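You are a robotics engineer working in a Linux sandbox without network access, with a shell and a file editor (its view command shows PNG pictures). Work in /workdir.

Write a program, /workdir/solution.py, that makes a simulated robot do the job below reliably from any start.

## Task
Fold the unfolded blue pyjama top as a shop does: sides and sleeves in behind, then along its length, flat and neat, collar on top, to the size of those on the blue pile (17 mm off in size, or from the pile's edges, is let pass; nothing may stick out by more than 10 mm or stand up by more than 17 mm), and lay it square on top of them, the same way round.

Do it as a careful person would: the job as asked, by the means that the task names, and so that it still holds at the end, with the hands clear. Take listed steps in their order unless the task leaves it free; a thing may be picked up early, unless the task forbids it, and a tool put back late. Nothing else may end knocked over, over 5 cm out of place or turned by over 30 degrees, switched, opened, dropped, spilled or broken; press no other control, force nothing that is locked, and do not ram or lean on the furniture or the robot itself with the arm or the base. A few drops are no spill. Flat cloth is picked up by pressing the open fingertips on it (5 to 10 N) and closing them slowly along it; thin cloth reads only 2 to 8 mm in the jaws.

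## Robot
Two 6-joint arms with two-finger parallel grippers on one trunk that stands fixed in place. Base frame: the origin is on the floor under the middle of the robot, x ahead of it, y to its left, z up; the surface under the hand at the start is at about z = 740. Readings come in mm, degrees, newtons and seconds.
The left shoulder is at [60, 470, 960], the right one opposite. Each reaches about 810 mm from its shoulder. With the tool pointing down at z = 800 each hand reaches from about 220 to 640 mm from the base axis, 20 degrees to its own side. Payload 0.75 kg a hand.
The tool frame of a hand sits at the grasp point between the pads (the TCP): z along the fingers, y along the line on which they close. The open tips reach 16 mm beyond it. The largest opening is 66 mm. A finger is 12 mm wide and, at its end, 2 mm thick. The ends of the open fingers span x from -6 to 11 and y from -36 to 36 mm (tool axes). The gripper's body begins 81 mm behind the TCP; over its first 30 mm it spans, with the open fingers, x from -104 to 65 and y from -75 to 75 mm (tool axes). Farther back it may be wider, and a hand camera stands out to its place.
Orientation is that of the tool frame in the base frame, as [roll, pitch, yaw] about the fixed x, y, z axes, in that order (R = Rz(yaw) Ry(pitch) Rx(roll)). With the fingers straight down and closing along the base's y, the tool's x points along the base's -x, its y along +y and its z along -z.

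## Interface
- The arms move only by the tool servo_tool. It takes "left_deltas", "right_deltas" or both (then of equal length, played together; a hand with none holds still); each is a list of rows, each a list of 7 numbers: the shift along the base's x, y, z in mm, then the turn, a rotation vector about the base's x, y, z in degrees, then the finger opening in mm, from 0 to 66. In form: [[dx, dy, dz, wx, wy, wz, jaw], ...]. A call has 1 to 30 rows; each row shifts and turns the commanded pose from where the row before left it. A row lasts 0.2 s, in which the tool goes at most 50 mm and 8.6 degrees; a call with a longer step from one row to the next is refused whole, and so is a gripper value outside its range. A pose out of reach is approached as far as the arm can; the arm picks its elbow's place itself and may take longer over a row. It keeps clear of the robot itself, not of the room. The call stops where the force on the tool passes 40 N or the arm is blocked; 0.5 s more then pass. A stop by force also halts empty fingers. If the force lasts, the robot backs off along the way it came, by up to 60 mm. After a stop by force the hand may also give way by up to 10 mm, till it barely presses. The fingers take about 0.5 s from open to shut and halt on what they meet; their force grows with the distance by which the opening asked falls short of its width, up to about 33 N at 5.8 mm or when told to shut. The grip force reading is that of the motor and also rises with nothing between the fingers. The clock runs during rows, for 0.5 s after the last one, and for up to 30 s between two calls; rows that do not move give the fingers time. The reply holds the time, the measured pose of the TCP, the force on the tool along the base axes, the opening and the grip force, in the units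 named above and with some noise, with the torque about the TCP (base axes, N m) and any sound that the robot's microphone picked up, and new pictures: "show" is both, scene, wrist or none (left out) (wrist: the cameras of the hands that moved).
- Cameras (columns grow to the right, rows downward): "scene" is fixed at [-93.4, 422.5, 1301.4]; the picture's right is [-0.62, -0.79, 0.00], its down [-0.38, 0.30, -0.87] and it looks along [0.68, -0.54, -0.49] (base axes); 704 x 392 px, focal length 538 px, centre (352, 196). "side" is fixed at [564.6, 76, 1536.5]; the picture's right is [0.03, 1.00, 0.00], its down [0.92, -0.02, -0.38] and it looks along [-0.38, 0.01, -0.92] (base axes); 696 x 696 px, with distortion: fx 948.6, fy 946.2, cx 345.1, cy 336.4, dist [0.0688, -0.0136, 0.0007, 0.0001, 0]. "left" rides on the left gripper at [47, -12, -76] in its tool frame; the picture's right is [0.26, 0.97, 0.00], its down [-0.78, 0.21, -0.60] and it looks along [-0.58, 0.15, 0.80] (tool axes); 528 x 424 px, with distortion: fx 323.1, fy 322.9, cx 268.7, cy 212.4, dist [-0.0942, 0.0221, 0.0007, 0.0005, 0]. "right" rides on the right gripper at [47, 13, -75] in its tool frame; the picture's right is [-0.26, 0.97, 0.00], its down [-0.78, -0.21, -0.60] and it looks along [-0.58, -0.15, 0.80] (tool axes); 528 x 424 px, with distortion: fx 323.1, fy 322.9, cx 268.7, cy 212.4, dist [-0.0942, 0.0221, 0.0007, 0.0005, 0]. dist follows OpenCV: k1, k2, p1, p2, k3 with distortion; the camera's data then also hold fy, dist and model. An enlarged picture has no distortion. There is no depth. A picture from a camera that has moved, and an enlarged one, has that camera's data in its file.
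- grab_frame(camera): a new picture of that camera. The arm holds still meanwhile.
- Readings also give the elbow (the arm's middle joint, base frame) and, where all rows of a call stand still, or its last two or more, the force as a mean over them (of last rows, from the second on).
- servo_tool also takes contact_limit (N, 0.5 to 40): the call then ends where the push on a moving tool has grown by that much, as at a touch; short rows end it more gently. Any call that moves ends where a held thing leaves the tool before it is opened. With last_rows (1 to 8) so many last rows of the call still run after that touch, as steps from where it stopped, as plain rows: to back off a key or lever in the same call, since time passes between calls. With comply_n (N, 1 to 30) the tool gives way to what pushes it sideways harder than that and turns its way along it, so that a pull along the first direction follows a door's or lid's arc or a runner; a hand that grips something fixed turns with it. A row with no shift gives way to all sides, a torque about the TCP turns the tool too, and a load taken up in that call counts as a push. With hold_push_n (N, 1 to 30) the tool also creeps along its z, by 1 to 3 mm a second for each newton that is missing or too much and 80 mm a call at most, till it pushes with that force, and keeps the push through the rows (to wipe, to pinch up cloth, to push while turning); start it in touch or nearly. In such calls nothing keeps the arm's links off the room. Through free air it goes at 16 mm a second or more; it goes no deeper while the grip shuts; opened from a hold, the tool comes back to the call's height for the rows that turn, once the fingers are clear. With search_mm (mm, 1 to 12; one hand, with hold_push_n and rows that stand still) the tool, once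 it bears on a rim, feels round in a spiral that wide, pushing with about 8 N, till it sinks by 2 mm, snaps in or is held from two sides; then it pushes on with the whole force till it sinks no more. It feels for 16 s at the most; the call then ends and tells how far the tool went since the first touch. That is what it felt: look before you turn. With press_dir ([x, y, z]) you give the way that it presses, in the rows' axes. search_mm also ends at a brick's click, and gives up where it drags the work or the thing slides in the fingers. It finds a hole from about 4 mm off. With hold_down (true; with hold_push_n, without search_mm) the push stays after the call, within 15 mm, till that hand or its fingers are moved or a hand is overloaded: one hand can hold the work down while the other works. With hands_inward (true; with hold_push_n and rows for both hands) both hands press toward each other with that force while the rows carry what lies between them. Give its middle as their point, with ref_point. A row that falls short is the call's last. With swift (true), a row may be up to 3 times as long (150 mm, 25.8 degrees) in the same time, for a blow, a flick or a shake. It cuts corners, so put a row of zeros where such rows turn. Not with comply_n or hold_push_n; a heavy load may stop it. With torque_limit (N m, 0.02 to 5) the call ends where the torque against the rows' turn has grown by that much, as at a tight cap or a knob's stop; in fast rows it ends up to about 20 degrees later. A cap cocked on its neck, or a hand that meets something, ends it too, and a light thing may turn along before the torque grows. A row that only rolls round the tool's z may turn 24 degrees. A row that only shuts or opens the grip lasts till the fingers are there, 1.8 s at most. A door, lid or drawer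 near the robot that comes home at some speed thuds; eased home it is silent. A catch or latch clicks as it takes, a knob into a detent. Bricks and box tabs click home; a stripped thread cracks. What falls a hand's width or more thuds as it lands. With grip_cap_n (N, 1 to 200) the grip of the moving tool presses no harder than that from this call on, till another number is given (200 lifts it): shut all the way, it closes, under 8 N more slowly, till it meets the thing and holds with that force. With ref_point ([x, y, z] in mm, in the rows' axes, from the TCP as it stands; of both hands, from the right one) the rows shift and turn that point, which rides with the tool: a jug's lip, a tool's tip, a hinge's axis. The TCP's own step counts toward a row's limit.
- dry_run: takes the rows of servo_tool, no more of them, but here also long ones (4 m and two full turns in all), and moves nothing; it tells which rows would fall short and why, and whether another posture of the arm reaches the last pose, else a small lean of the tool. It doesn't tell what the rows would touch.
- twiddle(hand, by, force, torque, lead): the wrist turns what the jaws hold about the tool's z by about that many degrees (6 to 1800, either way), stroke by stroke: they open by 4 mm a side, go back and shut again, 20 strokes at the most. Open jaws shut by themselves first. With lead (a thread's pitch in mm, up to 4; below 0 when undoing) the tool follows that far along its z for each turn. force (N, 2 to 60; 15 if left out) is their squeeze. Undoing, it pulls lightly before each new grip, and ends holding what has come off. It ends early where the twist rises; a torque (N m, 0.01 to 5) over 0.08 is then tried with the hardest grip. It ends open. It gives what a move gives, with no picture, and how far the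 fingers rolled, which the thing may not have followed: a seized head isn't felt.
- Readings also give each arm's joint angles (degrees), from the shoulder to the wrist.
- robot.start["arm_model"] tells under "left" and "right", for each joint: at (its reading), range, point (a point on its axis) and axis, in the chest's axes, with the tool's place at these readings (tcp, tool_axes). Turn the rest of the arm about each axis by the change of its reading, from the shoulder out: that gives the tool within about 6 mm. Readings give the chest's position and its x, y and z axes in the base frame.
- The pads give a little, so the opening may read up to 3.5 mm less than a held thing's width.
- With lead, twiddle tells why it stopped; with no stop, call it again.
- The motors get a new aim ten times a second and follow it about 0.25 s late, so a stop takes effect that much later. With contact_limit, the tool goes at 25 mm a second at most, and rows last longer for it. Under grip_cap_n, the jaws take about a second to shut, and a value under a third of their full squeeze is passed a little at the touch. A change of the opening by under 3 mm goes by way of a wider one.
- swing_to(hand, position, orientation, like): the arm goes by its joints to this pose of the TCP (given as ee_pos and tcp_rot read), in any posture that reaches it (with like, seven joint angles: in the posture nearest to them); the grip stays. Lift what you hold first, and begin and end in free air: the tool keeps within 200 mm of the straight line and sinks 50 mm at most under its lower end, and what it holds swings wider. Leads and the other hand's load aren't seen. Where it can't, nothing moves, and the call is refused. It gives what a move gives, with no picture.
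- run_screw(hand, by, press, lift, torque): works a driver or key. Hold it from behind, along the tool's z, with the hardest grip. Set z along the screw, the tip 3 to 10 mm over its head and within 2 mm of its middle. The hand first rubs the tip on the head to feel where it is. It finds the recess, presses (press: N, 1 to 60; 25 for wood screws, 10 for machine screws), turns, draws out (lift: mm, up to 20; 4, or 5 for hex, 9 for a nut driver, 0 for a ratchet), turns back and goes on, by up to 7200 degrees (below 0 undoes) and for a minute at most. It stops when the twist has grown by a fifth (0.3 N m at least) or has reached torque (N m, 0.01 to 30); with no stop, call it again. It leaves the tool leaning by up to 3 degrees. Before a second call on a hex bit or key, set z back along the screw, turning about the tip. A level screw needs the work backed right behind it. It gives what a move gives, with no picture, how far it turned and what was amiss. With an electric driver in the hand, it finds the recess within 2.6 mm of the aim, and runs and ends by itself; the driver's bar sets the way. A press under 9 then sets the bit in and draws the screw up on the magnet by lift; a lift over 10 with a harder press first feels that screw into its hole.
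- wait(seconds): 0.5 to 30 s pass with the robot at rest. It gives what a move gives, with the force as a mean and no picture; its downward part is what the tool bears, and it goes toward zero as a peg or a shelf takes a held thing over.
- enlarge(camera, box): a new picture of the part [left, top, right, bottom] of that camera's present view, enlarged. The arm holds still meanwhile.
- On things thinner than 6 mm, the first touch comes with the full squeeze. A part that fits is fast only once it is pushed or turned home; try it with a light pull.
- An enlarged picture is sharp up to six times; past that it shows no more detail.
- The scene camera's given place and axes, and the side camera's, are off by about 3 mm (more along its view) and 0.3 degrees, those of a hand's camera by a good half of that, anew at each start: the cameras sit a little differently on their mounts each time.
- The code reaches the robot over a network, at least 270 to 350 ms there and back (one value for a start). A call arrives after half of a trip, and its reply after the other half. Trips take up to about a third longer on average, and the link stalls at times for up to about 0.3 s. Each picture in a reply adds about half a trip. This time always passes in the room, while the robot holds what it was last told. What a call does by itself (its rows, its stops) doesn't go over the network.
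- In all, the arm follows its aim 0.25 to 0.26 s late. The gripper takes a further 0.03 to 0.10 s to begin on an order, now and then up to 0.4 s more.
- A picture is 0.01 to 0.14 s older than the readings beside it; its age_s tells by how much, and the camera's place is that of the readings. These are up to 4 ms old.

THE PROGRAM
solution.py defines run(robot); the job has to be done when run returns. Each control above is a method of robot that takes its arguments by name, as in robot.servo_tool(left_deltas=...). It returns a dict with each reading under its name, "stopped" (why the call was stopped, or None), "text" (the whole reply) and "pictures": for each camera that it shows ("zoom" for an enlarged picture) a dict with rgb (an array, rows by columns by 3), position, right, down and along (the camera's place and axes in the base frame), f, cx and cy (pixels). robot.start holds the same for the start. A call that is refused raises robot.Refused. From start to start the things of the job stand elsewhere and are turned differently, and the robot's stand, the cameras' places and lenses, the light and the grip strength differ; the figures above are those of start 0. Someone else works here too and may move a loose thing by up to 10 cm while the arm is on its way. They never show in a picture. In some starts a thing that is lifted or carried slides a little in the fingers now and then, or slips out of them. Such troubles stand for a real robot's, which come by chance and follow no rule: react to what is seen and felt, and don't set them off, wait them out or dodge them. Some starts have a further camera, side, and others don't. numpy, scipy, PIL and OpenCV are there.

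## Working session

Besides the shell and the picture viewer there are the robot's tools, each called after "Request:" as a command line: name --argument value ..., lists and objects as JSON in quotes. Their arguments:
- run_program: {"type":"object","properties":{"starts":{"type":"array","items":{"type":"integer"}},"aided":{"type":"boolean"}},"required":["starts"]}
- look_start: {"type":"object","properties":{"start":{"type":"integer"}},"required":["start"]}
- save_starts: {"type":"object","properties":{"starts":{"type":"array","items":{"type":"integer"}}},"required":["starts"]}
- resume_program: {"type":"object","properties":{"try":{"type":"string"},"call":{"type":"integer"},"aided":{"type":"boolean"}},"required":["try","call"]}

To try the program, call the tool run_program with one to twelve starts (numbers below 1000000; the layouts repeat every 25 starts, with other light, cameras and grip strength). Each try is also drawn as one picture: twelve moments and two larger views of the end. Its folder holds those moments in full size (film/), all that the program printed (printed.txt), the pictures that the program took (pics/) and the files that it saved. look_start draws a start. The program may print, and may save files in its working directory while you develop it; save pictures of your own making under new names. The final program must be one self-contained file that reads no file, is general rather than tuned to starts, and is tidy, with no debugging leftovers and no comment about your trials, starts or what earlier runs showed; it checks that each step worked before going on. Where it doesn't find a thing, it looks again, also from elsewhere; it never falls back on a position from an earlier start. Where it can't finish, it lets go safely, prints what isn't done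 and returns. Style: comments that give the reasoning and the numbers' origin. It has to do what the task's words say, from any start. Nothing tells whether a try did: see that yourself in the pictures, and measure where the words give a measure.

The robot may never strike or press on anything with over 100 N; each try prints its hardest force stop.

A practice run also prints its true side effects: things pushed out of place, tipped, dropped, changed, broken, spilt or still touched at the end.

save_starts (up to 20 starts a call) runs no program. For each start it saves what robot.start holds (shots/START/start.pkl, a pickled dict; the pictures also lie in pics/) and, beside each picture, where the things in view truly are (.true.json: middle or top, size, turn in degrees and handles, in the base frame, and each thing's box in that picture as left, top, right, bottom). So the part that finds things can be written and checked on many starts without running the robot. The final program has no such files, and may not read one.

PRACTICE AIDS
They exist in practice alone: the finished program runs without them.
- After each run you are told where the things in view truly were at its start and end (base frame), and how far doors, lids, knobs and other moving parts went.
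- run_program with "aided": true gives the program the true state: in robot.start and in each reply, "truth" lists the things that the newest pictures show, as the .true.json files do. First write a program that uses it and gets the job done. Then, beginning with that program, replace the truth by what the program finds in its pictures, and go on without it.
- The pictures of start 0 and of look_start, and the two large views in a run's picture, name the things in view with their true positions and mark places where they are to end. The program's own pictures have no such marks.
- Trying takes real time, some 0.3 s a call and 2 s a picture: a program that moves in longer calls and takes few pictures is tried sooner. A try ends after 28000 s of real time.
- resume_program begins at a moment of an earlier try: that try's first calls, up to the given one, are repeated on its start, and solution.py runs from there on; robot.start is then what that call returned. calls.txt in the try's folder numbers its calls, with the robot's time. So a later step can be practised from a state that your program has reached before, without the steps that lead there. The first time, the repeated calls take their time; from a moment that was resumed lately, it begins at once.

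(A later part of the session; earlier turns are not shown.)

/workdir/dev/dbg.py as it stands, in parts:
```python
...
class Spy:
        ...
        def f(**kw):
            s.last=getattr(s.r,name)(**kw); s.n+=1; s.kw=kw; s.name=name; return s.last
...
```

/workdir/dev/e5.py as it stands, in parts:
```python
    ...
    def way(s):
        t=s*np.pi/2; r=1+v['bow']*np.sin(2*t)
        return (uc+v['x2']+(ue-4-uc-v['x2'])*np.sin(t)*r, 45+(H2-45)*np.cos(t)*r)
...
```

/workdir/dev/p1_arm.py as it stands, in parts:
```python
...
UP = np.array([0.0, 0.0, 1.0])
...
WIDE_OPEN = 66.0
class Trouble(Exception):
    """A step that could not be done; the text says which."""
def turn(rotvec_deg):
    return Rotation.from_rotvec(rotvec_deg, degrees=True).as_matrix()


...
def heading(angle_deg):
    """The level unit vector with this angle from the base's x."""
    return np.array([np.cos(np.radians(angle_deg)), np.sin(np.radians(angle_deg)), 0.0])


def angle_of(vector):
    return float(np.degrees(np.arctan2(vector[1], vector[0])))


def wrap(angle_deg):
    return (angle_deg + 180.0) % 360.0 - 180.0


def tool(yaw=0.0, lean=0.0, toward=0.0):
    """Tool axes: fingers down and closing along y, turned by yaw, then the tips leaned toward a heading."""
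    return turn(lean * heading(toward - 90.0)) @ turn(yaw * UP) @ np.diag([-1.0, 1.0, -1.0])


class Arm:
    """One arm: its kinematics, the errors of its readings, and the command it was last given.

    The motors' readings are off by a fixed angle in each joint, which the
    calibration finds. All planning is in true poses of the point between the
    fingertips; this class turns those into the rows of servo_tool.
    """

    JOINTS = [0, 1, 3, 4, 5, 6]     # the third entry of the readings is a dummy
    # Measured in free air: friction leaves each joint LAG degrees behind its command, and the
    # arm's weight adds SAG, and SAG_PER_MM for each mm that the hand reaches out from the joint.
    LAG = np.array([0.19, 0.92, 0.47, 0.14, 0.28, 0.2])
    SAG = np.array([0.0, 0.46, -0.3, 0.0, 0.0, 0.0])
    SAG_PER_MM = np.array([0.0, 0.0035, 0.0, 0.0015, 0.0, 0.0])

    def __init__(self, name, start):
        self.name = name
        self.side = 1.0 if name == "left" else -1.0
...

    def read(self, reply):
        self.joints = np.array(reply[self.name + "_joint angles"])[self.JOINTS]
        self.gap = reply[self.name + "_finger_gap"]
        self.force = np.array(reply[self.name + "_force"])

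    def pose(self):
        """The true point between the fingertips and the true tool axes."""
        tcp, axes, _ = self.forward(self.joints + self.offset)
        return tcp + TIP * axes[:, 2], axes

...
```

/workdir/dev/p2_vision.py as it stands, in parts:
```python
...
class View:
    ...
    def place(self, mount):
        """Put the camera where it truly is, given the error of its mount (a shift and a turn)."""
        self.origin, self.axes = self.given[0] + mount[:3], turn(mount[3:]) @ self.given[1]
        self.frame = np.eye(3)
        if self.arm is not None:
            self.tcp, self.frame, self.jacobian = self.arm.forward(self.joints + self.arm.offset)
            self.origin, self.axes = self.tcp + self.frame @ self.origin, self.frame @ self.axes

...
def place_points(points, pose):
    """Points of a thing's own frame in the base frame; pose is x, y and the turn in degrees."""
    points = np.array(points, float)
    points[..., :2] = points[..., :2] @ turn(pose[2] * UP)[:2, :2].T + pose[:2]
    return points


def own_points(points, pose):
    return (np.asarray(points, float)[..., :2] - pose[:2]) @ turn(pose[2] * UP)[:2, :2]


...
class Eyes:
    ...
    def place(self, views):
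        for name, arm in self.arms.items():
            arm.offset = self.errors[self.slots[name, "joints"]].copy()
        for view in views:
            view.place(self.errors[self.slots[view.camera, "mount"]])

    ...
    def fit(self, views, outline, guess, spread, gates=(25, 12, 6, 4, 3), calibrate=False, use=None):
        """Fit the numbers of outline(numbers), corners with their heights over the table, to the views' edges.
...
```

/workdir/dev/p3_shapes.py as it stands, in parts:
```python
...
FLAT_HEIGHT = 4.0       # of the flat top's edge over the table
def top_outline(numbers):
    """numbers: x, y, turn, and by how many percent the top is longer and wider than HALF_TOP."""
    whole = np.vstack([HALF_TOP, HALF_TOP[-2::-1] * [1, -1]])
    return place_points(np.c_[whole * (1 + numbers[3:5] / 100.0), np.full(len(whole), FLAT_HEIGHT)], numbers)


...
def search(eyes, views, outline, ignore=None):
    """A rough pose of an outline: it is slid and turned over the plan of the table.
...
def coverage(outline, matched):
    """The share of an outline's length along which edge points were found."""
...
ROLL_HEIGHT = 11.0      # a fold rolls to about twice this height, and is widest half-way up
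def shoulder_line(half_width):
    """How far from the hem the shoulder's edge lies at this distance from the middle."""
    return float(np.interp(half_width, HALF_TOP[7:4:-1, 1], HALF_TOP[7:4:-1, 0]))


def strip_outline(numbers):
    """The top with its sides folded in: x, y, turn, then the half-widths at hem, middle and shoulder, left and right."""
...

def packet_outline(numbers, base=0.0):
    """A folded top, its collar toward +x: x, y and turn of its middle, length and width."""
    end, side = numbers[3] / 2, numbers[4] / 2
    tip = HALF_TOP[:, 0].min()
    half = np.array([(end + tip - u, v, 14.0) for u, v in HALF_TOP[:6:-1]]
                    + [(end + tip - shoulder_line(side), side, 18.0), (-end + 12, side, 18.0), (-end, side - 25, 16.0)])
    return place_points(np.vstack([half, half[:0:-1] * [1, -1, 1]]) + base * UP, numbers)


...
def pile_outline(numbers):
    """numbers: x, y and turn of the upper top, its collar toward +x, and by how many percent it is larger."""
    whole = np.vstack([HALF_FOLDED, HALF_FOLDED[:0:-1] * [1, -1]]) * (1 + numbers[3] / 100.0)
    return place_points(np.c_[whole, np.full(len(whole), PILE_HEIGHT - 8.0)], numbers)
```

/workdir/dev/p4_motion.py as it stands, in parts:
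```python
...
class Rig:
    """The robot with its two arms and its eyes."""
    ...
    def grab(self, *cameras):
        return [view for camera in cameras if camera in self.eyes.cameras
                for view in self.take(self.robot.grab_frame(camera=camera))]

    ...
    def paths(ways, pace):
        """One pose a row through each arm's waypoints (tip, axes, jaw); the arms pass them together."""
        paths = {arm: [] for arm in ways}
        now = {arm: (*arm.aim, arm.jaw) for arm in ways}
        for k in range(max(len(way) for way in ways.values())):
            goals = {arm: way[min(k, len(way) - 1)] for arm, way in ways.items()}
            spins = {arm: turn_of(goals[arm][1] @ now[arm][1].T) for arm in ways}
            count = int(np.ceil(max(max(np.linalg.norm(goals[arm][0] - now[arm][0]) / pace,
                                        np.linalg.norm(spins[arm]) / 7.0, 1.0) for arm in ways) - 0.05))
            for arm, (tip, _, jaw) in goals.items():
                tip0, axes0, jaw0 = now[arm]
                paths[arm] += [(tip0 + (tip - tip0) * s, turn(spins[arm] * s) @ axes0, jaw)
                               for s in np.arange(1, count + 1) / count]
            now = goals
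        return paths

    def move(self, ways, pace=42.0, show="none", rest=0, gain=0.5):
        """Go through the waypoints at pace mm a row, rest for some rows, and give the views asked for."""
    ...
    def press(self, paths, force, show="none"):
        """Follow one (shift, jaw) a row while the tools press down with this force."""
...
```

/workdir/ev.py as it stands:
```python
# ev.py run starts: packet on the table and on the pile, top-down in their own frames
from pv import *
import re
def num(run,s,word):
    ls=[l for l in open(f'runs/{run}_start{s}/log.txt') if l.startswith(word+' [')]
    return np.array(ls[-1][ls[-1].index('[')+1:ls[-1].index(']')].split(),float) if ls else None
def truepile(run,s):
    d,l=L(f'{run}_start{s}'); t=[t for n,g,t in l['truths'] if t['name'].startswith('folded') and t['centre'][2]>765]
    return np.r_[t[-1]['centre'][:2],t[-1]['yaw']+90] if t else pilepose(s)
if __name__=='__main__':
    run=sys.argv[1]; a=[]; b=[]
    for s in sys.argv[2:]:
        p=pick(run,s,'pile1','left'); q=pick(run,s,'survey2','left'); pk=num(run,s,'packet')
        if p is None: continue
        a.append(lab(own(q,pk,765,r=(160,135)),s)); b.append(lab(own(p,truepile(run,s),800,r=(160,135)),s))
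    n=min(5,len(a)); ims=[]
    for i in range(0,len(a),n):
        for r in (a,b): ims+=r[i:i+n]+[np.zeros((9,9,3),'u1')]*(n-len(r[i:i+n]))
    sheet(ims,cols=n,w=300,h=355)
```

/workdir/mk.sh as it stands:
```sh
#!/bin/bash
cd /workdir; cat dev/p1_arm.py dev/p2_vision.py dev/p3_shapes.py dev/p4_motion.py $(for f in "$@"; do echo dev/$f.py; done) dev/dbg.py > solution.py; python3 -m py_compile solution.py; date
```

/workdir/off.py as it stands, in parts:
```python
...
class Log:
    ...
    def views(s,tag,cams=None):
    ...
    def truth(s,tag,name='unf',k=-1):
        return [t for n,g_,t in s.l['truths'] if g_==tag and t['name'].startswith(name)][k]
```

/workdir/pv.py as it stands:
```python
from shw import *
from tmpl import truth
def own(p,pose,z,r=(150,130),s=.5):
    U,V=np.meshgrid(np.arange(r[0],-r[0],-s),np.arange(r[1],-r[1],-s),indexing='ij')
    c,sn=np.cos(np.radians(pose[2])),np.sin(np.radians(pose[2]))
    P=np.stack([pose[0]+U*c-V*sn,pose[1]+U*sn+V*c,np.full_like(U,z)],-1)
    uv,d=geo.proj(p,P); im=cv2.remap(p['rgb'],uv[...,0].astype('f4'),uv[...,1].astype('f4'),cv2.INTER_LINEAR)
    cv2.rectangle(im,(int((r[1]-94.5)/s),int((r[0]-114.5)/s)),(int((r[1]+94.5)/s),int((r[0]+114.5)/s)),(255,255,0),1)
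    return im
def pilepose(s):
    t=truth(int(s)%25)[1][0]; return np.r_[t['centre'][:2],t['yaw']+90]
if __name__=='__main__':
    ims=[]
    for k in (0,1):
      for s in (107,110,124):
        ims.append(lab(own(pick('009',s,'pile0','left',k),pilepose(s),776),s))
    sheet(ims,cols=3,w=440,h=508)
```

View /workdir/pics/a.png

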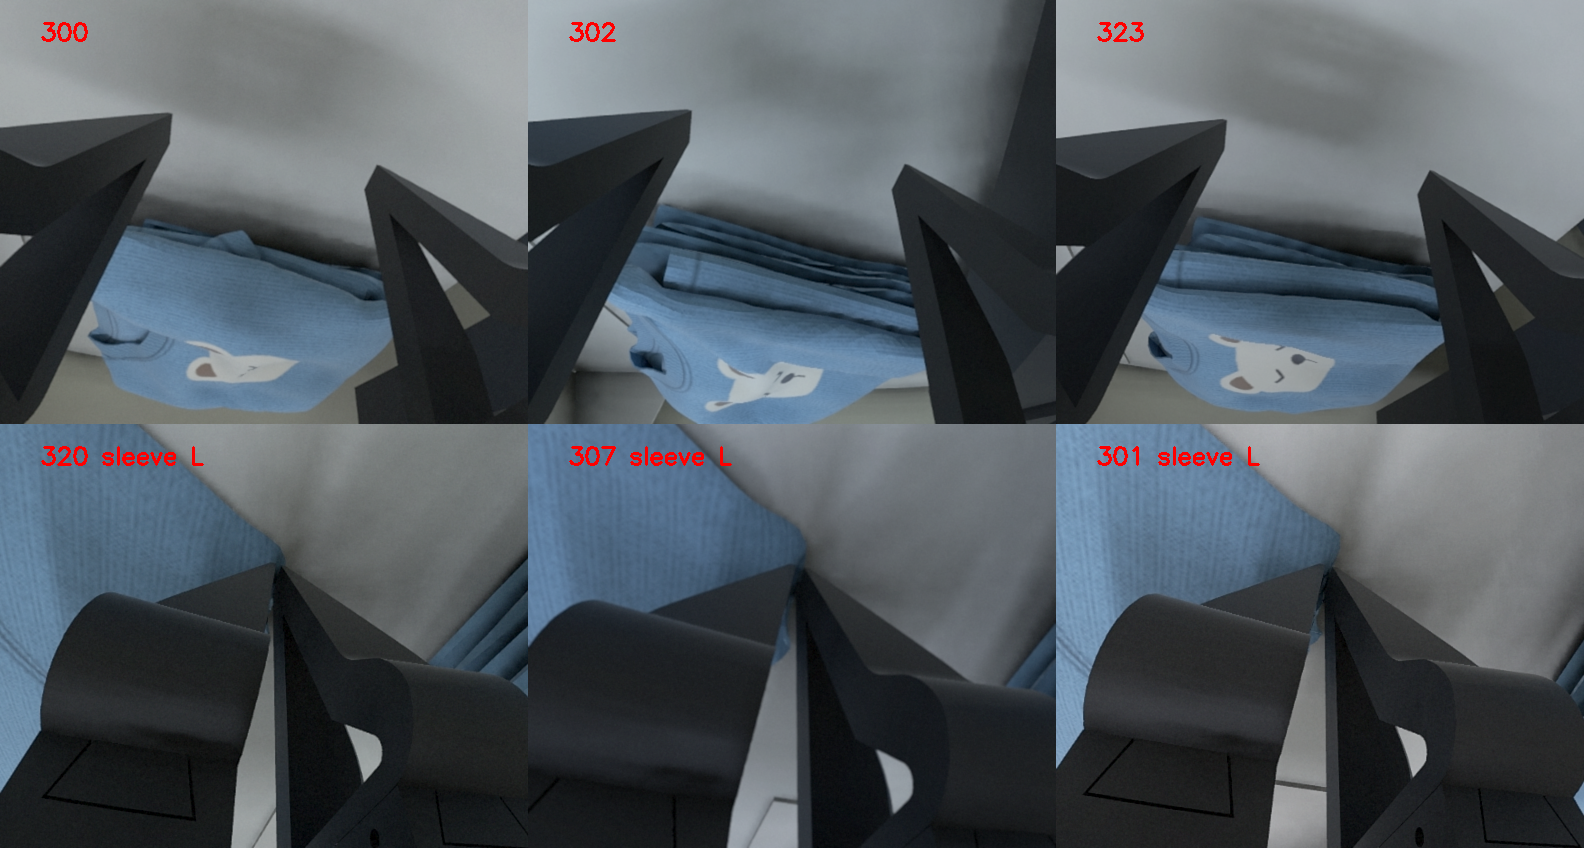

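```bash
cd /workdir; cat > t_hem.py <<'E'
from off import *
from ev import num
def lower_outline(n):
    half=np.array([(0,n[3]-30,FLAT_HEIGHT),(0,n[3],ROLL_HEIGHT),(-170,n[4],ROLL_HEIGHT)])
    return place_points(np.vstack([half,half[::-1]*[1,-1,1]]),n)
for s in (307,318,324,301,310,314,300,302,323):
    L=Log('017',s); st=num('017',s,'strip'); old=num('017',s,'hem')
    t=L.truth('raise'); oc=np.array(t['own_corners']); t0=np.array(L.truth('survey1')['own_corners'])
    off=(st[3]-st[6])/2; mid=(st[4]-st[7])/2
    guess=np.r_[place_points([-(95+120-42),off*.6],st),st[2]+np.degrees((off-mid)/200)*.6,(st[3]+st[6])/2,(st[4]+st[7])/2]
    out=[]
    for cams in (('left','right'),None):
        V=L.views('raise',cams)
        n,sd,m=L.eyes.fit(V,lower_outline,guess,[6,8,2.5,3,3],gates=(25,20,12,8,5,4),use=np.array([1,1,0,1,1,1],bool))
        out.append(f"{n} {np.bincount(m[:,2].astype(int),minlength=6)}")
    print(s,'strip',st[:3],'off %.0f %.0f'%(off,mid),'true0',t0[:2,:2].mean(0),'true',oc[:2,:2].mean(0),'old',old,'guess',guess[:3],'\n    ',*out)
E
python3 t_hem.py
```

```text
307 strip [711.3   2.1   1.3] off 2 4 true0 [689.5   1.5] true [529.5  -2.5] old [540.7  -1.8   1.9] guess [538.3  -0.5   1. ] 
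     [540.7   1.2   0.4  98.3  89.5] [ 0 13  0  0  0  7] [540.8   0.7   1.6  96.7  92.9] [  0 101   0  75   0  51]
318 strip [703.  -32.6  -1. ] off 6 1 true0 [684.5 -28. ] true [527. -37.] old [535.5 -41.6  -2.3] guess [530.1 -25.8  -0.1] 
     [537.1 -34.8  -0.6  82.2  84.5] [ 0 43  0 30  0  2] [535.6 -35.2  -0.8  82.1  84.3] [  1 127   0 105   2  28]
324 strip [705.1 -11.1   1.8] off 12 0 true0 [689.5  -4. ] true [530.5 -15.5] old [532.9 -25.3  -0.8] guess [532.   -9.3   3.8] 
     [535.  -14.9   2.7  96.4  89.8] [ 0  7  0 19  0 10] [532.9 -14.9   1.6  96.4  93.5] [ 1 73  0 93  1 44]
301 strip [713.7  -4.5   1.6] off -1 -0 true0 [697.5 -10. ] true [537.5 -22. ] old [544.4 -12.1  -0.6] guess [540.8 -10.2   1.4] 
     [547.1 -18.2  -0.4  94.6  93. ] [ 0 36  0 15  0  6] [544.3 -17.5  -0.6  93.8  93. ] [  2 110   0  92   1  41]
310 strip [705.6 -19.5  -0. ] off -2 -1 true0 [691.5 -21. ] true [531.  -27.5] old [534.  -22.1  -1.9] guess [532.6 -20.5  -0.1] 
     [535.4 -24.8  -1.   94.5  90.3] [ 0 28  0 14  0  8] [534.1 -24.4   0.1  94.6  93.4] [ 0 98  0 84  2 45]
314 strip [709.1 -47.4   0.7] off 6 1 true0 [700.  -42.5] true [536.5 -46.5] old [535.6 -51.5  -0.3] guess [536.1 -45.9   1.5] 
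     [537.3 -45.6   0.6  95.5  91.5] [ 0 28  0  0  0 12] [536.2 -45.3   1.4  95.5  93.9] [  6 120   0  92   3  69]
300 strip [711.9  -2.2  -1.5] off 19 7 true0 [693.5   5. ] true [535.   5.] old [538.9  -6.5  -3.8] guess [539.3  13.5   0.5] 
     [542.5  12.1   0.3  90.7  88.6] [ 0 13  0 44  0 11] [543.3  12.6  -0.5  89.8  89.9] [  0  87   0 112   1  17]
302 strip [702.  -15.3   0.1] off -4 -3 true0 [679.  -23.5] true [513. -25.] old [526.7 -17.8  -1. ] guess [529.  -17.7  -0. ] 
     [533.3 -20.4  -1.7  91.   88.2] [ 0 15  0 10  0  3] [526.7 -21.9  -1.4  88.1  89. ] [10 82  0 69  9 40]
323 strip [704.6 -56.4  -0.6] off 11 4 true0 [688.5 -53.5] true [526.5 -69. ] old [532.3 -71.1  -3.7] guess [531.7 -47.8   0.6] 
     [534.  -60.7  -0.7  88.6  89.9] [ 0 45  0 31  0  9] [532.5 -60.6  -0.7  88.7  90. ] [  5 104   0  82   9  48]
```

```bash
cd /workdir; python3 - <<'E'
s=open('dev/p3_shapes.py').read()
s=s.replace('''def packet_outline(numbers, base=0.0):''','''def lower_outline(numbers):
    """The hem's end of that strip: x, y, turn, and the half-widths at the hem and 170 mm from it."""
    half = np.array([(0, numbers[3] - 30, FLAT_HEIGHT), (0, numbers[3], ROLL_HEIGHT), (-170, numbers[4], ROLL_HEIGHT)])
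    return place_points(np.vstack([half, half[::-1] * [1, -1, 1]]), numbers)


def packet_outline(numbers, base=0.0):''')
open('dev/p3_shapes.py','w').write(s)
E
cat > dev/p5_task.py <<'E'


# ---------------------------------------------------------------- hands on cloth

def within_reach(arm, tip, axes, toward=None):
    """These tool axes, the tips leaned away from the shoulder (or toward a heading) as far as the reach demands."""
    toward = angle_of(tip - arm.shoulder) if toward is None else toward
    for lean in range(60):
        leaned = turn(lean * heading(toward - 90.0)) @ axes
        if np.linalg.norm(tip - arm.shoulder - HAND_LENGTH * leaned[:, 2]) < WRIST_REACH:
            break
    return leaned


HAND_LENGTH = 216.0     # from the wrist's joint to the fingertips, by the arm's model
WRIST_REACH = 592.0     # the stretched arm has 606 mm; the rest is kept for the command's lead


class Pinch:
    """A grip on an edge: the inner finger holds the cloth down at a spot while the outer one scoops the edge up."""

    def __init__(self, spot, outward, axes, width):
        self.spot, self.axes, self.width = spot, axes, width
        self.outward = axes[:, 1] * np.sign(axes[:, 1] @ outward)
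        self.middle = spot + (width / 2 + 1) * self.outward * [1, 1, -1]    # the lower fingertip is level with the spot


def hover(rig, pinches, heights):
    """Come over the spots by stages; each stage takes out more of the arms' error."""
    mark("hover")   #dev
    for height in heights:
        views = rig.move({arm: [(p.middle + height * UP, p.axes, p.width)] for arm, p in pinches.items()},
                         show="wrist" if height == heights[-1] else "none", rest=1, gain=0.8)
    return views


def close_on(rig, pinches, force):
    """Press the open fingertips down and shut them slowly, the hands moving so that the inner finger stays put."""
    mark("down")   #dev
    rig.move({arm: [(p.middle + 6 * UP, p.axes, p.width)] for arm, p in pinches.items()}, pace=15, rest=1, gain=0)
    mark("press")   #dev
    # The push must be complete before the fingers shut, as the tool then sinks no farther: that takes 2 s.
    rig.press({arm: [((p.middle - arm.pose()[0]) * [0.8, 0.8, 0], p.width)] + [(np.zeros(3), p.width)] * 9
               for arm, p in pinches.items()}, force)
    mark("close")   #dev
    rig.press({arm: [(p.outward * [-1, -1, 1] * p.width / 8, p.width * share) for share in (0.75, 0.5, 0.25, 0.0)]
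               for arm, p in pinches.items()}, force, show=DEV_SHOW)
    late = [arm for arm in pinches if arm.gap > 15]
    if late:
        rig.press({arm: [(np.zeros(3), 0.0)] * 4 for arm in late}, force)


def let_go(rig, pinches):
    """Undo a poor grip: the outer finger goes back the way it came, and the hands rise."""
    mark("letgo")   #dev
    rig.move({arm: [(arm.aim[0] + 4 * UP + p.outward * p.width * share / 2, p.axes, p.width * share)
                    for share in (0.5, 1.0)] for arm, p in pinches.items()}, pace=15, rest=1, gain=0)
    rig.move({arm: [(arm.aim[0] + 50 * UP, p.axes, p.width)] for arm, p in pinches.items()}, rest=1)


# ---------------------------------------------------------------- looking round

def lookout(arm, x=330.0, y=190.0, z=1020.0):
    """A pose from which the hand's camera sees the middle of the table, with the hand well clear of it."""
    return np.array([x, arm.side * y, z]), tool(-arm.side * 35, 10, -arm.side * 90), WIDE_OPEN


def survey(rig):
    return rig.move({arm: [lookout(arm)] for arm in rig.arms}, show="both", rest=1) + rig.grab("side")


def calibrate(rig):
    """Find the top, and with it the errors of arms and cameras: all views must show it in the same place."""
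    mark("calibrate")   #dev
    views = rig.eyes.views(rig.robot.start)
    for x, y, z, yaw, lean in ((270, 140, 1150, 15, 0), (330, 160, 860, 50, 0), (430, 160, 900, 20, -15)):
        views += rig.move({arm: [(np.array([x, arm.side * y - 25.0, z]), tool(-arm.side * yaw, lean), WIDE_OPEN)]
                           for arm in rig.arms}, show="wrist", rest=1)
    guess = search(rig.eyes, views, top_outline(np.zeros(5)))
    top, _, matched = rig.eyes.fit(views, top_outline, [*guess, 0, 0], [50, 50, 10, 0.4, 0.4],
                                   gates=(60, 60, 45, 30, 20, 12, 8, 5, 4, 3, 3), calibrate=True)
    say("top", top, coverage(top_outline(top), matched), rig.eyes.table, rig.left.offset, rig.right.offset)   #dev
    for arm in rig.arms:
        arm.aim = arm.pose()
    return top


def look_down_on(rig, arm, pose):
    """From 380 mm up, leaned so that the camera looks straight down past the fingers."""
    return rig.move({arm: [(place_points([-10, -20 * arm.side, 1120], pose), tool(pose[2], -17, pose[2]), WIDE_OPEN)]},
                    show="wrist", rest=1)


def find_pile(rig, arm, guess, ignore):
    views = look_down_on(rig, arm, guess)
    rough, fits = search(rig.eyes, views, pile_outline(np.zeros(4)), ignore), []
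    for about in (0, 180):
        pile, _, matched = rig.eyes.fit(views, pile_outline, [*(rough + [0, 0, about]), 0], [20, 20, 8, 3],
                                        gates=(25, 15, 10, 6, 4, 3, 2.5))
        pile[2] = wrap(pile[2])
        fits.append((coverage(pile_outline(pile), matched), pile))
    share, pile = max(fits, key=lambda fit: fit[0])
    say("pile", pile, [f[0] for f in fits])   #dev
    return pile


# ---------------------------------------------------------------- the steps

HEM_X = 706.0
SLEEVE_BITE = 30.0
SLEEVE_U = -337.0
FOLD_V = 90.0
FOLD_DU = -21.0
SHOULDER_BITE = 25.0
SHOULDER_PITCH = 6.0
OVERLAP = 8.0
LAY_Z = 38.0
LAY_TWIST = -25.0
SWEEP = (30.0, 0.0, 32.0)
CARRY_BITE = 42.0
CARRY_U = 12.0
CARRY_WAY = [(-80, 130), (-20, 160), (25, 135), (55, 95), (72, 64)]
CARRY_PACE = 25.0


def square_up(rig, top, pile):
    """Slide the top, under two fingertips, till it lies straight ahead with its sleeve clear of the pile."""
    table = rig.eyes.table
    clear = pile[1] - 95 / np.cos(np.radians(pile[2])) + np.tan(np.radians(pile[2])) * (HEM_X - 337 - pile[0]) - 303
    middle = place_points([-175, 0], top)[1]
    goal = np.array([max(HEM_X, top[0] + 5), min(np.clip(middle, -50, -25), clear), 0.0, *top[3:]])
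    SPY.goal = goal   #dev

    def spot(arm, share, height=0.0):
        return place_points([-175, arm.side * (115 + 2 * share), table + height], top + (goal - top) * share)

    axes = {arm: within_reach(arm, max(spot(arm, 0), spot(arm, 1), key=lambda p: np.linalg.norm(p - arm.shoulder))
                              + [12, 0, 0], tool()) for arm in rig.arms}
    mark("reach")   #dev
    rig.move({arm: [(spot(arm, 0, height), axes[arm], 0.0) for height in (70, 10)] for arm in rig.arms}, rest=1)
    count = int(max(np.linalg.norm(spot(arm, 1) - spot(arm, 0)) for arm in rig.arms) / 14) + 1
    mark("slide")   #dev
    rig.press({arm: [(np.zeros(3), 0.0)] * 6 + [((spot(arm, 1) - spot(arm, 0)) / count, 0.0)] * count
               for arm in rig.arms}, 4.0)
    rig.move({arm: [(arm.aim[0] + 35 * UP, axes[arm], 0.0)] for arm in rig.arms}, rest=1)
    mark("survey0")   #dev
    top, _, matched = rig.eyes.fit(survey(rig), top_outline, goal, [15, 15, 4, 0.01, 0.01], gates=(40, 25, 15, 10, 6, 4))
    say("squared", top, goal, coverage(top_outline(top), matched))   #dev
    return top


def take_sleeves(rig, top):
    def pinch(arm, pose):
        return Pinch(place_points([SLEEVE_U, arm.side * (260 - SLEEVE_BITE), rig.eyes.table], pose),
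                     heading(pose[2] + arm.side * 90), tool(pose[2]), SLEEVE_BITE + 14)

    empty = list(rig.arms)
    for attempt in range(3):
        pinches = {arm: pinch(arm, top) for arm in empty}
        views = hover(rig, pinches, (40,) if attempt else (90, 40))
        for arm in empty:
            use = np.arange(21) < 6 if arm.side > 0 else (np.arange(21) >= 14) & (np.arange(21) < 20)
            near, _, matched = rig.eyes.fit([view for view in views if view.arm is arm], top_outline, top,
                                            [4, 4, 1, 0.01, 0.01], gates=(15, 10, 6, 4), use=use)
            say("  refit", pinch(arm, near).spot - pinches[arm].spot, len(matched))   #dev
            pinches[arm] = pinch(arm, near)
        close_on(rig, pinches, 6.0)
        empty = [arm for arm in empty if arm.gap < (1.95 if attempt < 2 else 0.8)]
        if not empty:
            return
        let_go(rig, {arm: pinches[arm] for arm in empty})
    raise Trouble("a sleeve could not be picked up")


def fold_side(rig, arm, top):
    radius = 260 - SLEEVE_BITE - 2 - FOLD_V

    def on_arc(share):
        angle = np.pi * share
        along = np.interp(share, [0, 0.2, 0.5, 0.8, 1], [0, 1.5, 5, 5, FOLD_DU])
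        height = 8 + 10 * share + 0.6 * radius * np.sin(angle) * (1 - 0.3 * abs(np.cos(angle)))
        tip = place_points([SLEEVE_U + along, arm.side * (FOLD_V + radius * np.cos(angle)), rig.eyes.table + height], top)
        return tip, within_reach(arm, tip, tool(top[2])), 0.0

    mark("over")   #dev
    rig.move({arm: [on_arc(share) for share in np.arange(1, 9) / 10]}, pace=40)
    rig.move({arm: [on_arc(0.9), on_arc(1.0)]}, pace=20, rest=1)
    (tip, axes), onward = arm.aim, heading(top[2] - arm.side * 90)
    mark("open")   #dev
    rig.move({arm: [(tip + 12 * onward, axes, 30.0)]}, pace=6, rest=1, gain=0)
    rig.move({arm: [(tip + 14 * onward + 45 * UP, axes, 30.0), lookout(arm, y=220, z=900)]}, pace=40)


def see_strip(rig, top):
    mark("survey1")   #dev
    strip, _, matched = rig.eyes.fit(survey(rig), strip_outline, [*top[:3]] + [95] * 6, [10, 10, 3] + [15] * 6,
                                     gates=(30, 20, 12, 8, 5, 4))
    say("strip", strip, coverage(strip_outline(strip), matched))   #dev
    return strip


def fold_lengthwise(rig, strip):
    table, arms = rig.eyes.table, rig.arms

    def hand(arm, yaw, pitch, twist):
        return turn(pitch * heading(yaw - 90)) @ tool(yaw + arm.side * (90 - twist), 17, yaw - arm.side * 90)

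    own = {arm: np.array([shoulder_line(half) + SHOULDER_BITE, arm.side * (half - 15), table])
           for arm, half in zip(arms, strip[[5, 8]])}
    pinches = {arm: Pinch(place_points(own[arm], strip), heading(strip[2] + 180),
                          turn(-arm.side * 15 * UP) @ hand(arm, strip[2], SHOULDER_PITCH, 0), SHOULDER_BITE + 16)
               for arm in arms}
    empty = list(arms)
    for attempt in range(3):
        hover(rig, {arm: pinches[arm] for arm in empty}, (45,) if attempt else (100, 45))
        close_on(rig, {arm: pinches[arm] for arm in empty}, 7.0)
        empty = [arm for arm in empty if arm.gap < 2.0]
        if not empty:
            break
        let_go(rig, {arm: pinches[arm] for arm in empty})
    else:
        raise Trouble("a shoulder could not be picked up")
    start, middle = np.mean(list(own.values()), axis=0)[:2]
    span = own[rig.left][1] - middle

    def at(arm, pose, along, height, pitch, twist, across=0.0, jaw=0.0):
        tip = place_points([along, arm.side * span + across, table + height], pose)
        return tip, within_reach(arm, tip, hand(arm, pose[2], pitch, twist), pose[2] - arm.side * 90), jaw

    mark("raise")   #dev
    views = rig.move({arm: [(pinches[arm].spot + 35 * UP, pinches[arm].axes, 0.0),
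                            at(arm, strip, start - 43, 120, 12, 25, middle), at(arm, strip, start - 95, 150, 12, 25, middle)]
                      for arm in arms}, pace=35, show="both", rest=1) + rig.grab("side")
    guess = [*place_points([-171, 0.3 * (strip[3] - strip[6])], strip), strip[2], *(strip[3:5] + strip[6:8]) / 2]
    lower, _, matched = rig.eyes.fit(views, lower_outline, guess, [6, 8, 2.0, 3, 3], gates=(25, 20, 12, 8, 5, 4),
                                     use=np.arange(6) != 2)
    say("hem", lower, np.array(guess), len(matched))   #dev
    end = -(451 + start) + OVERLAP
    mark("flip")   #dev
    rig.move({arm: [at(arm, lower, -217, 212, 8, 25 + (LAY_TWIST - 25) / 3), at(arm, lower, -80, 175, 4, 25 + (LAY_TWIST - 25) * 2 / 3),
                    at(arm, lower, end - 3, LAY_Z + 20, 0, LAY_TWIST)] for arm in arms}, pace=150, gain=0.7)
    mark("lay")   #dev
    rig.move({arm: [at(arm, lower, end, LAY_Z, 0, LAY_TWIST)] for arm in arms}, pace=15, rest=1, gain=0)
    mark("open2")   #dev
    out = 15 * np.sin(np.radians(-LAY_TWIST))
    rig.move({arm: [at(arm, lower, end + 14, LAY_Z, 3, LAY_TWIST, arm.side * out, 30.0)] for arm in arms}, pace=6, rest=1,
             gain=0, show=DEV_SHOW)
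    mark("sweep")   #dev
    rig.move({arm: [at(arm, lower, end + 14 + SWEEP[0] * share, SWEEP[2], 3 + 10 * share, LAY_TWIST, arm.side * (out - SWEEP[1] * share), 30.0)
                    for share in (0.2, 1.0)] for arm in arms}, pace=10, gain=0, show=DEV_SHOW)
    mark("up2")   #dev
    rig.move({arm: [(arm.aim[0] + 70 * UP, arm.aim[1], 30.0), lookout(arm, 420, 130, 940)] for arm in arms}, pace=30)
    return lower


def see_packet(rig, lower):
    mark("survey2")   #dev
    packet, _, matched = rig.eyes.fit(survey(rig), packet_outline, [*place_points([-80, 0], lower), lower[2], 228, 185],
                                      [25, 10, 4, 20, 15], gates=(40, 30, 20, 12, 8, 5))
    say("packet", packet, coverage(packet_outline(packet), matched))   #dev
    return packet


def carry(rig, arm, packet, pile):
    table, side = rig.eyes.table, arm.side
    grip = packet[4] / 2 - CARRY_BITE

    def at(pose, across, height, along=CARRY_U):
        return (place_points([along, side * across, table + height], pose), tool(pose[2], 20, pose[2] - side * 90), 0.0)

    spot, axes, _ = at(packet, grip, 0)
    pinch = {arm: Pinch(spot, heading(packet[2] + side * 90), axes, min((CARRY_BITE + 14) / np.cos(np.radians(20)), 66))}
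    for attempt in range(3):
        hover(rig, pinch, (55,) if attempt else (110, 55))
        close_on(rig, pinch, 8.0)
        if 5.5 < arm.gap < 15:
            break
        let_go(rig, pinch)
    else:
        raise Trouble("the folded top could not be picked up")
    mark("hang")   #dev
    rig.move({arm: [at(packet, grip, 30), at(packet, grip + 15, 75)]}, pace=30, rest=1)
    first = at(pile, -165, 75)
    first[0][0] = max(first[0][0], 305)
    along = CARRY_U - 3
    mark("bring")   #dev
    rig.move({arm: [first, at(pile, *CARRY_WAY[0], along)]}, pace=40, gain=0.8)
    mark("lay3")   #dev
    rig.move({arm: [at(pile, *point, along) for point in CARRY_WAY[1:]]}, pace=CARRY_PACE, show="both", rest=1, gain=0)
    outward = heading(pile[2] + side * 90)
    mark("open3")   #dev
    rig.move({arm: [(arm.aim[0] + 20 * outward, arm.aim[1], 50.0)]}, pace=10, rest=2, gain=0)
    rig.move({arm: [(arm.aim[0] + 12 * outward + 70 * UP, arm.aim[1], 50.0)]}, pace=25)


def do_job(rig):
    top = calibrate(rig)
    arm, other = rig.left, rig.right
    mark("pile0")   #dev
    pile = find_pile(rig, arm, np.array([350.0, 400.0, 0.0]), top_outline(top))
    pile = fake_pile(pile)   #dev
    top = square_up(rig, top, pile)
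    take_sleeves(rig, top)
    fold_side(rig, other, top)
    fold_side(rig, arm, top)
    lower = fold_lengthwise(rig, see_strip(rig, top))
    packet = see_packet(rig, lower)
    rig.move({other: [lookout(other, 280, 300, 1000)]})
    mark("pile2")   #dev
    pile = find_pile(rig, arm, pile, packet_outline(packet))
    pile = fake_pile(pile)   #dev
    carry(rig, arm, packet, pile)
    mark("pile1")   #dev
    views = look_down_on(rig, arm, pile) + rig.grab("side")
    n, sd, m = rig.eyes.fit(views, lambda n: packet_outline(n, 42), np.r_[pile[:3], packet[3:]], [20, 20, 5, 15, 15], gates=(30, 20, 12, 8, 5))
    say('placed', np.r_[own_points(n, pile), n[2] - pile[2], n[3:]], 'cov', coverage(packet_outline(n), m))   #dev
    mark("pat")   #dev
    for v in (55, -55):
        rig.move({arm: [(place_points([45, v, rig.eyes.table + z], pile), tool(pile[2] + 90), 60.0) for z in (120, 56, 56, 120)]}, pace=25)
    mark("pile3")   #dev
    look_down_on(rig, arm, pile)
E
cat > dev/var.py <<'E'

DEV_SHOW='wrist'
def mark(t): SPY.tag=t
def say(*a): SPY.say(*a)
def fake_pile(p):
    if not getattr(SPY.r,'fake',0): return p
    t=max([t for t in SPY.start['truth'] if t['name'].startswith('folded')],key=lambda t:t['centre'][2]); return np.array([*t['centre'][:2],t['yaw']+90,0.])
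P1=[(-80,115),(-20,135),(30,120),(55,95),(72,64)]
P3=[(-80,150),(-40,180),(10,150),(50,100),(72,64)]
VAR={400:dict(),
 401:dict(SWEEP=(30,0,38),CARRY_WAY=P1),
 402:dict(SWEEP=(30,0,26),CARRY_WAY=P3),
 407:dict(SWEEP=(45,0,32),CARRY_U=22,SLEEVE_BITE=34),
 408:dict(SWEEP=(30,14,32),CARRY_WAY=P1,CARRY_U=22,SLEEVE_BITE=34),
 412:dict(LAY_TWIST=0,SWEEP=(35,0,32),CARRY_WAY=P3,CARRY_U=22),
 414:dict(LAY_Z=52,SWEEP=(35,0,36),CARRY_BITE=48),
 416:dict(SWEEP=(18,0,32),CARRY_BITE=48,CARRY_WAY=P3,SLEEVE_BITE=34),
 419:dict(SWEEP=(40,14,28),LAY_TWIST=0,CARRY_WAY=P1,CARRY_PACE=45),
 420:dict(SWEEP=(40,10,36),LAY_TWIST=-40,CARRY_PACE=45),
}
def main(robot):
    globals().update(VAR.get(robot.num,{})); do_job(Rig(robot))
E
./mk.sh p5_task var; for s in 400 401 402 407 408 412 414 416 419 420; do echo $s; python3 fake.py $s 2>&1 | head -5; done
```

```text
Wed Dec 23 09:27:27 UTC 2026
400
plan unreachable open left [348.4 -87.4 760. ] 8
plan unreachable open left [348.4 -87.4 760. ] 8
plan unreachable open left [348.4 -88.4 782.5] 2
plan unreachable open left [348.4 -89.4 805. ] 19
jump open left [347.8 -50.9 830.1] [ -1.6 -16.2  33.4   0.7 -15.9  -5.6]
401
plan unreachable open left [ 345.7 -111.1  758.3] 21
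plan unreachable open left [ 345.7 -111.1  758.3] 21
unreachable open left [ 353.3 -118.   788. ] 10.607209111240786 [63.7 70.  23.3 -0.9 69.9 63.9]
unreachable open left [ 353.3 -118.   788. ] 10.607209111241566 [63.7 70.  23.3 -0.9 69.9 63.9]
plan unreachable open left [ 345.7 -112.1  780.8] 17
402
plan unreachable open left [346.5 -79.8 761.8] 4
plan unreachable open left [346.5 -79.8 761.8] 4
unreachable open left [345.7 -79.5 778.2] 6.88395484574001 [62.5 70.  24.4  0.  79.9 62.4]
unreachable open left [345.7 -79.5 778.2] 6.8839548457396065 [62.5 70.  24.4  0.  79.9 62.4]
plan unreachable open left [346.5 -81.8 806.8] 19
407
plan unreachable open left [345.6 -84.7 758. ] 8
plan unreachable open left [345.6 -84.7 758. ] 8
plan unreachable open left [345.6 -85.7 780.5] 2
plan unreachable open left [345.6 -86.7 803. ] 18
jump open left [339.3 -49.3 829.9] [ -1.6 -16.3  33.2   0.6 -15.8  -5.6]
408
plan unreachable open left [ 348.3 -107.7  758.5] 8
plan unreachable open left [ 348.3 -107.7  758.5] 8
unreachable open left [ 355.5 -110.3  781.9] 12.605194275157368 [63.6 70.  23.9 -1.9 70.9 64.8]
unreachable open left [ 355.5 -110.3  781.9] 12.605194275155947 [63.6 70.  23.9 -1.9 70.9 64.8]
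plan unreachable open left [ 348.3 -109.7  803.5] 9
412
unreachable open left [362.3 -88.1 756.2] 15.764898115084403 [62.  70.  27.7 -1.6 71.  62.4]
unreachable open left [362.3 -88.1 756.2] 15.764898115085202 [62.  70.  27.7 -1.6 71.  62.4]
unreachable open left [362.8 -89.9 778.7] 8.331049650402287 [62.1 70.  24.6 -1.6 74.7 62.4]
unreachable open left [363.4 -91.7 801.1] 14.847563341499352 [62.1 70.  19.2 -1.6 79.5 62.5]
414
plan unreachable open left [ 357.7 -116.6  757.1] 19
plan unreachable open left [ 357.7 -116.6  757.1] 19
plan unreachable open left [ 357.7 -117.6  779.6] 11
plan unreachable open left [ 357.7 -118.6  802.1] 21
jump open left [359.9 -72.1 828.6] [ -1.7 -15.7  32.4   1.2 -14.4  -6. ]
416
jump open left [344.2 -43.9 830.6] [ -1.8 -16.9  31.1   0.7 -14.6  -6.3]
419
plan unreachable open left [ 346.6 -112.9  755.5] 13
plan unreachable open left [ 346.6 -112.9  755.5] 13
plan unreachable open left [ 346.6 -113.9  778. ] 3
plan unreachable open left [ 346.6 -114.9  800.5] 10
jump open left [342.3 -72.3 829.5] [ -1.7 -16.   31.2   1.1 -14.   -5.9]
420
plan unreachable open left [345.5 -84.8 757. ] 9
plan unreachable open left [345.5 -84.8 757. ] 9
plan unreachable open left [345.5 -85.8 779.5] 3
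plan unreachable open left [345.5 -86.8 802. ] 17
jump open left [336.9 -57.8 827.3] [ -1.6 -16.1  32.8   0.6 -15.6  -5.6]
```

```bash
cd /workdir; python3 - <<'E'
s=open('dev/p5_task.py').read()
a=s.index('def within_reach'); b=s.index('class Pinch')
s=s[:a]+s[b:]
s=s.replace("""    axes = {arm: within_reach(arm, max(spot(arm, 0), spot(arm, 1), key=lambda p: np.linalg.norm(p - arm.shoulder))
                              + [12, 0, 0], tool()) for arm in rig.arms}""","""    axes = {arm: arm.within_reach(spot(arm, 1), arm.within_reach(spot(arm, 0), tool())) for arm in rig.arms}""")
s=s.replace("return tip, within_reach(arm, tip, tool(top[2])), 0.0","return tip, tool(top[2]), 0.0")
s=s.replace("within_reach(arm, tip, hand(","arm.within_reach(tip, hand(")
open('dev/p5_task.py','w').write(s)
s=open('dev/p1_arm.py').read()
s=s.replace('''    def read(self, reply):''','''    def within_reach(self, tip, axes, toward=None):
        """These tool axes, the tips leaned away from the shoulder (or toward a heading) as far as the reach demands."""
        toward = angle_of(tip - self.shoulder) if toward is None else toward
        for lean in range(60):
            leaned = turn(lean * heading(toward - 90.0)) @ axes
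            if np.linalg.norm(tip - self.shoulder - self.HAND * leaned[:, 2]) < self.REACH:
                break
        return leaned

    def read(self, reply):''')
s=s.replace('''    # Measured in free air''','''    HAND = 216.0                    # from the wrist's joint to the fingertips, by the arm's model
    REACH = 586.0                   # of the wrist: 606 stretched, but the shoulder's range ends before that
    # Measured in free air''')
open('dev/p1_arm.py','w').write(s)
s=open('dev/p4_motion.py').read()
s=s.replace('''            goals = {arm: way[min(k, len(way) - 1)] for arm, way in ways.items()}
''','''            goals = {arm: way[min(k, len(way) - 1)] for arm, way in ways.items()}
            goals = {arm: (tip, arm.within_reach(tip, axes), jaw) for arm, (tip, axes, jaw) in goals.items()}
''')
open('dev/p4_motion.py','w').write(s)
E
./mk.sh p5_task var; for s in 400 401 402 407 408 412 414 416 419 420; do echo $s; python3 fake.py $s 2>&1 | head -4; done
```

```text
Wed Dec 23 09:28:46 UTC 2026
400
401
402
407
408
412
414
416
419
420
```

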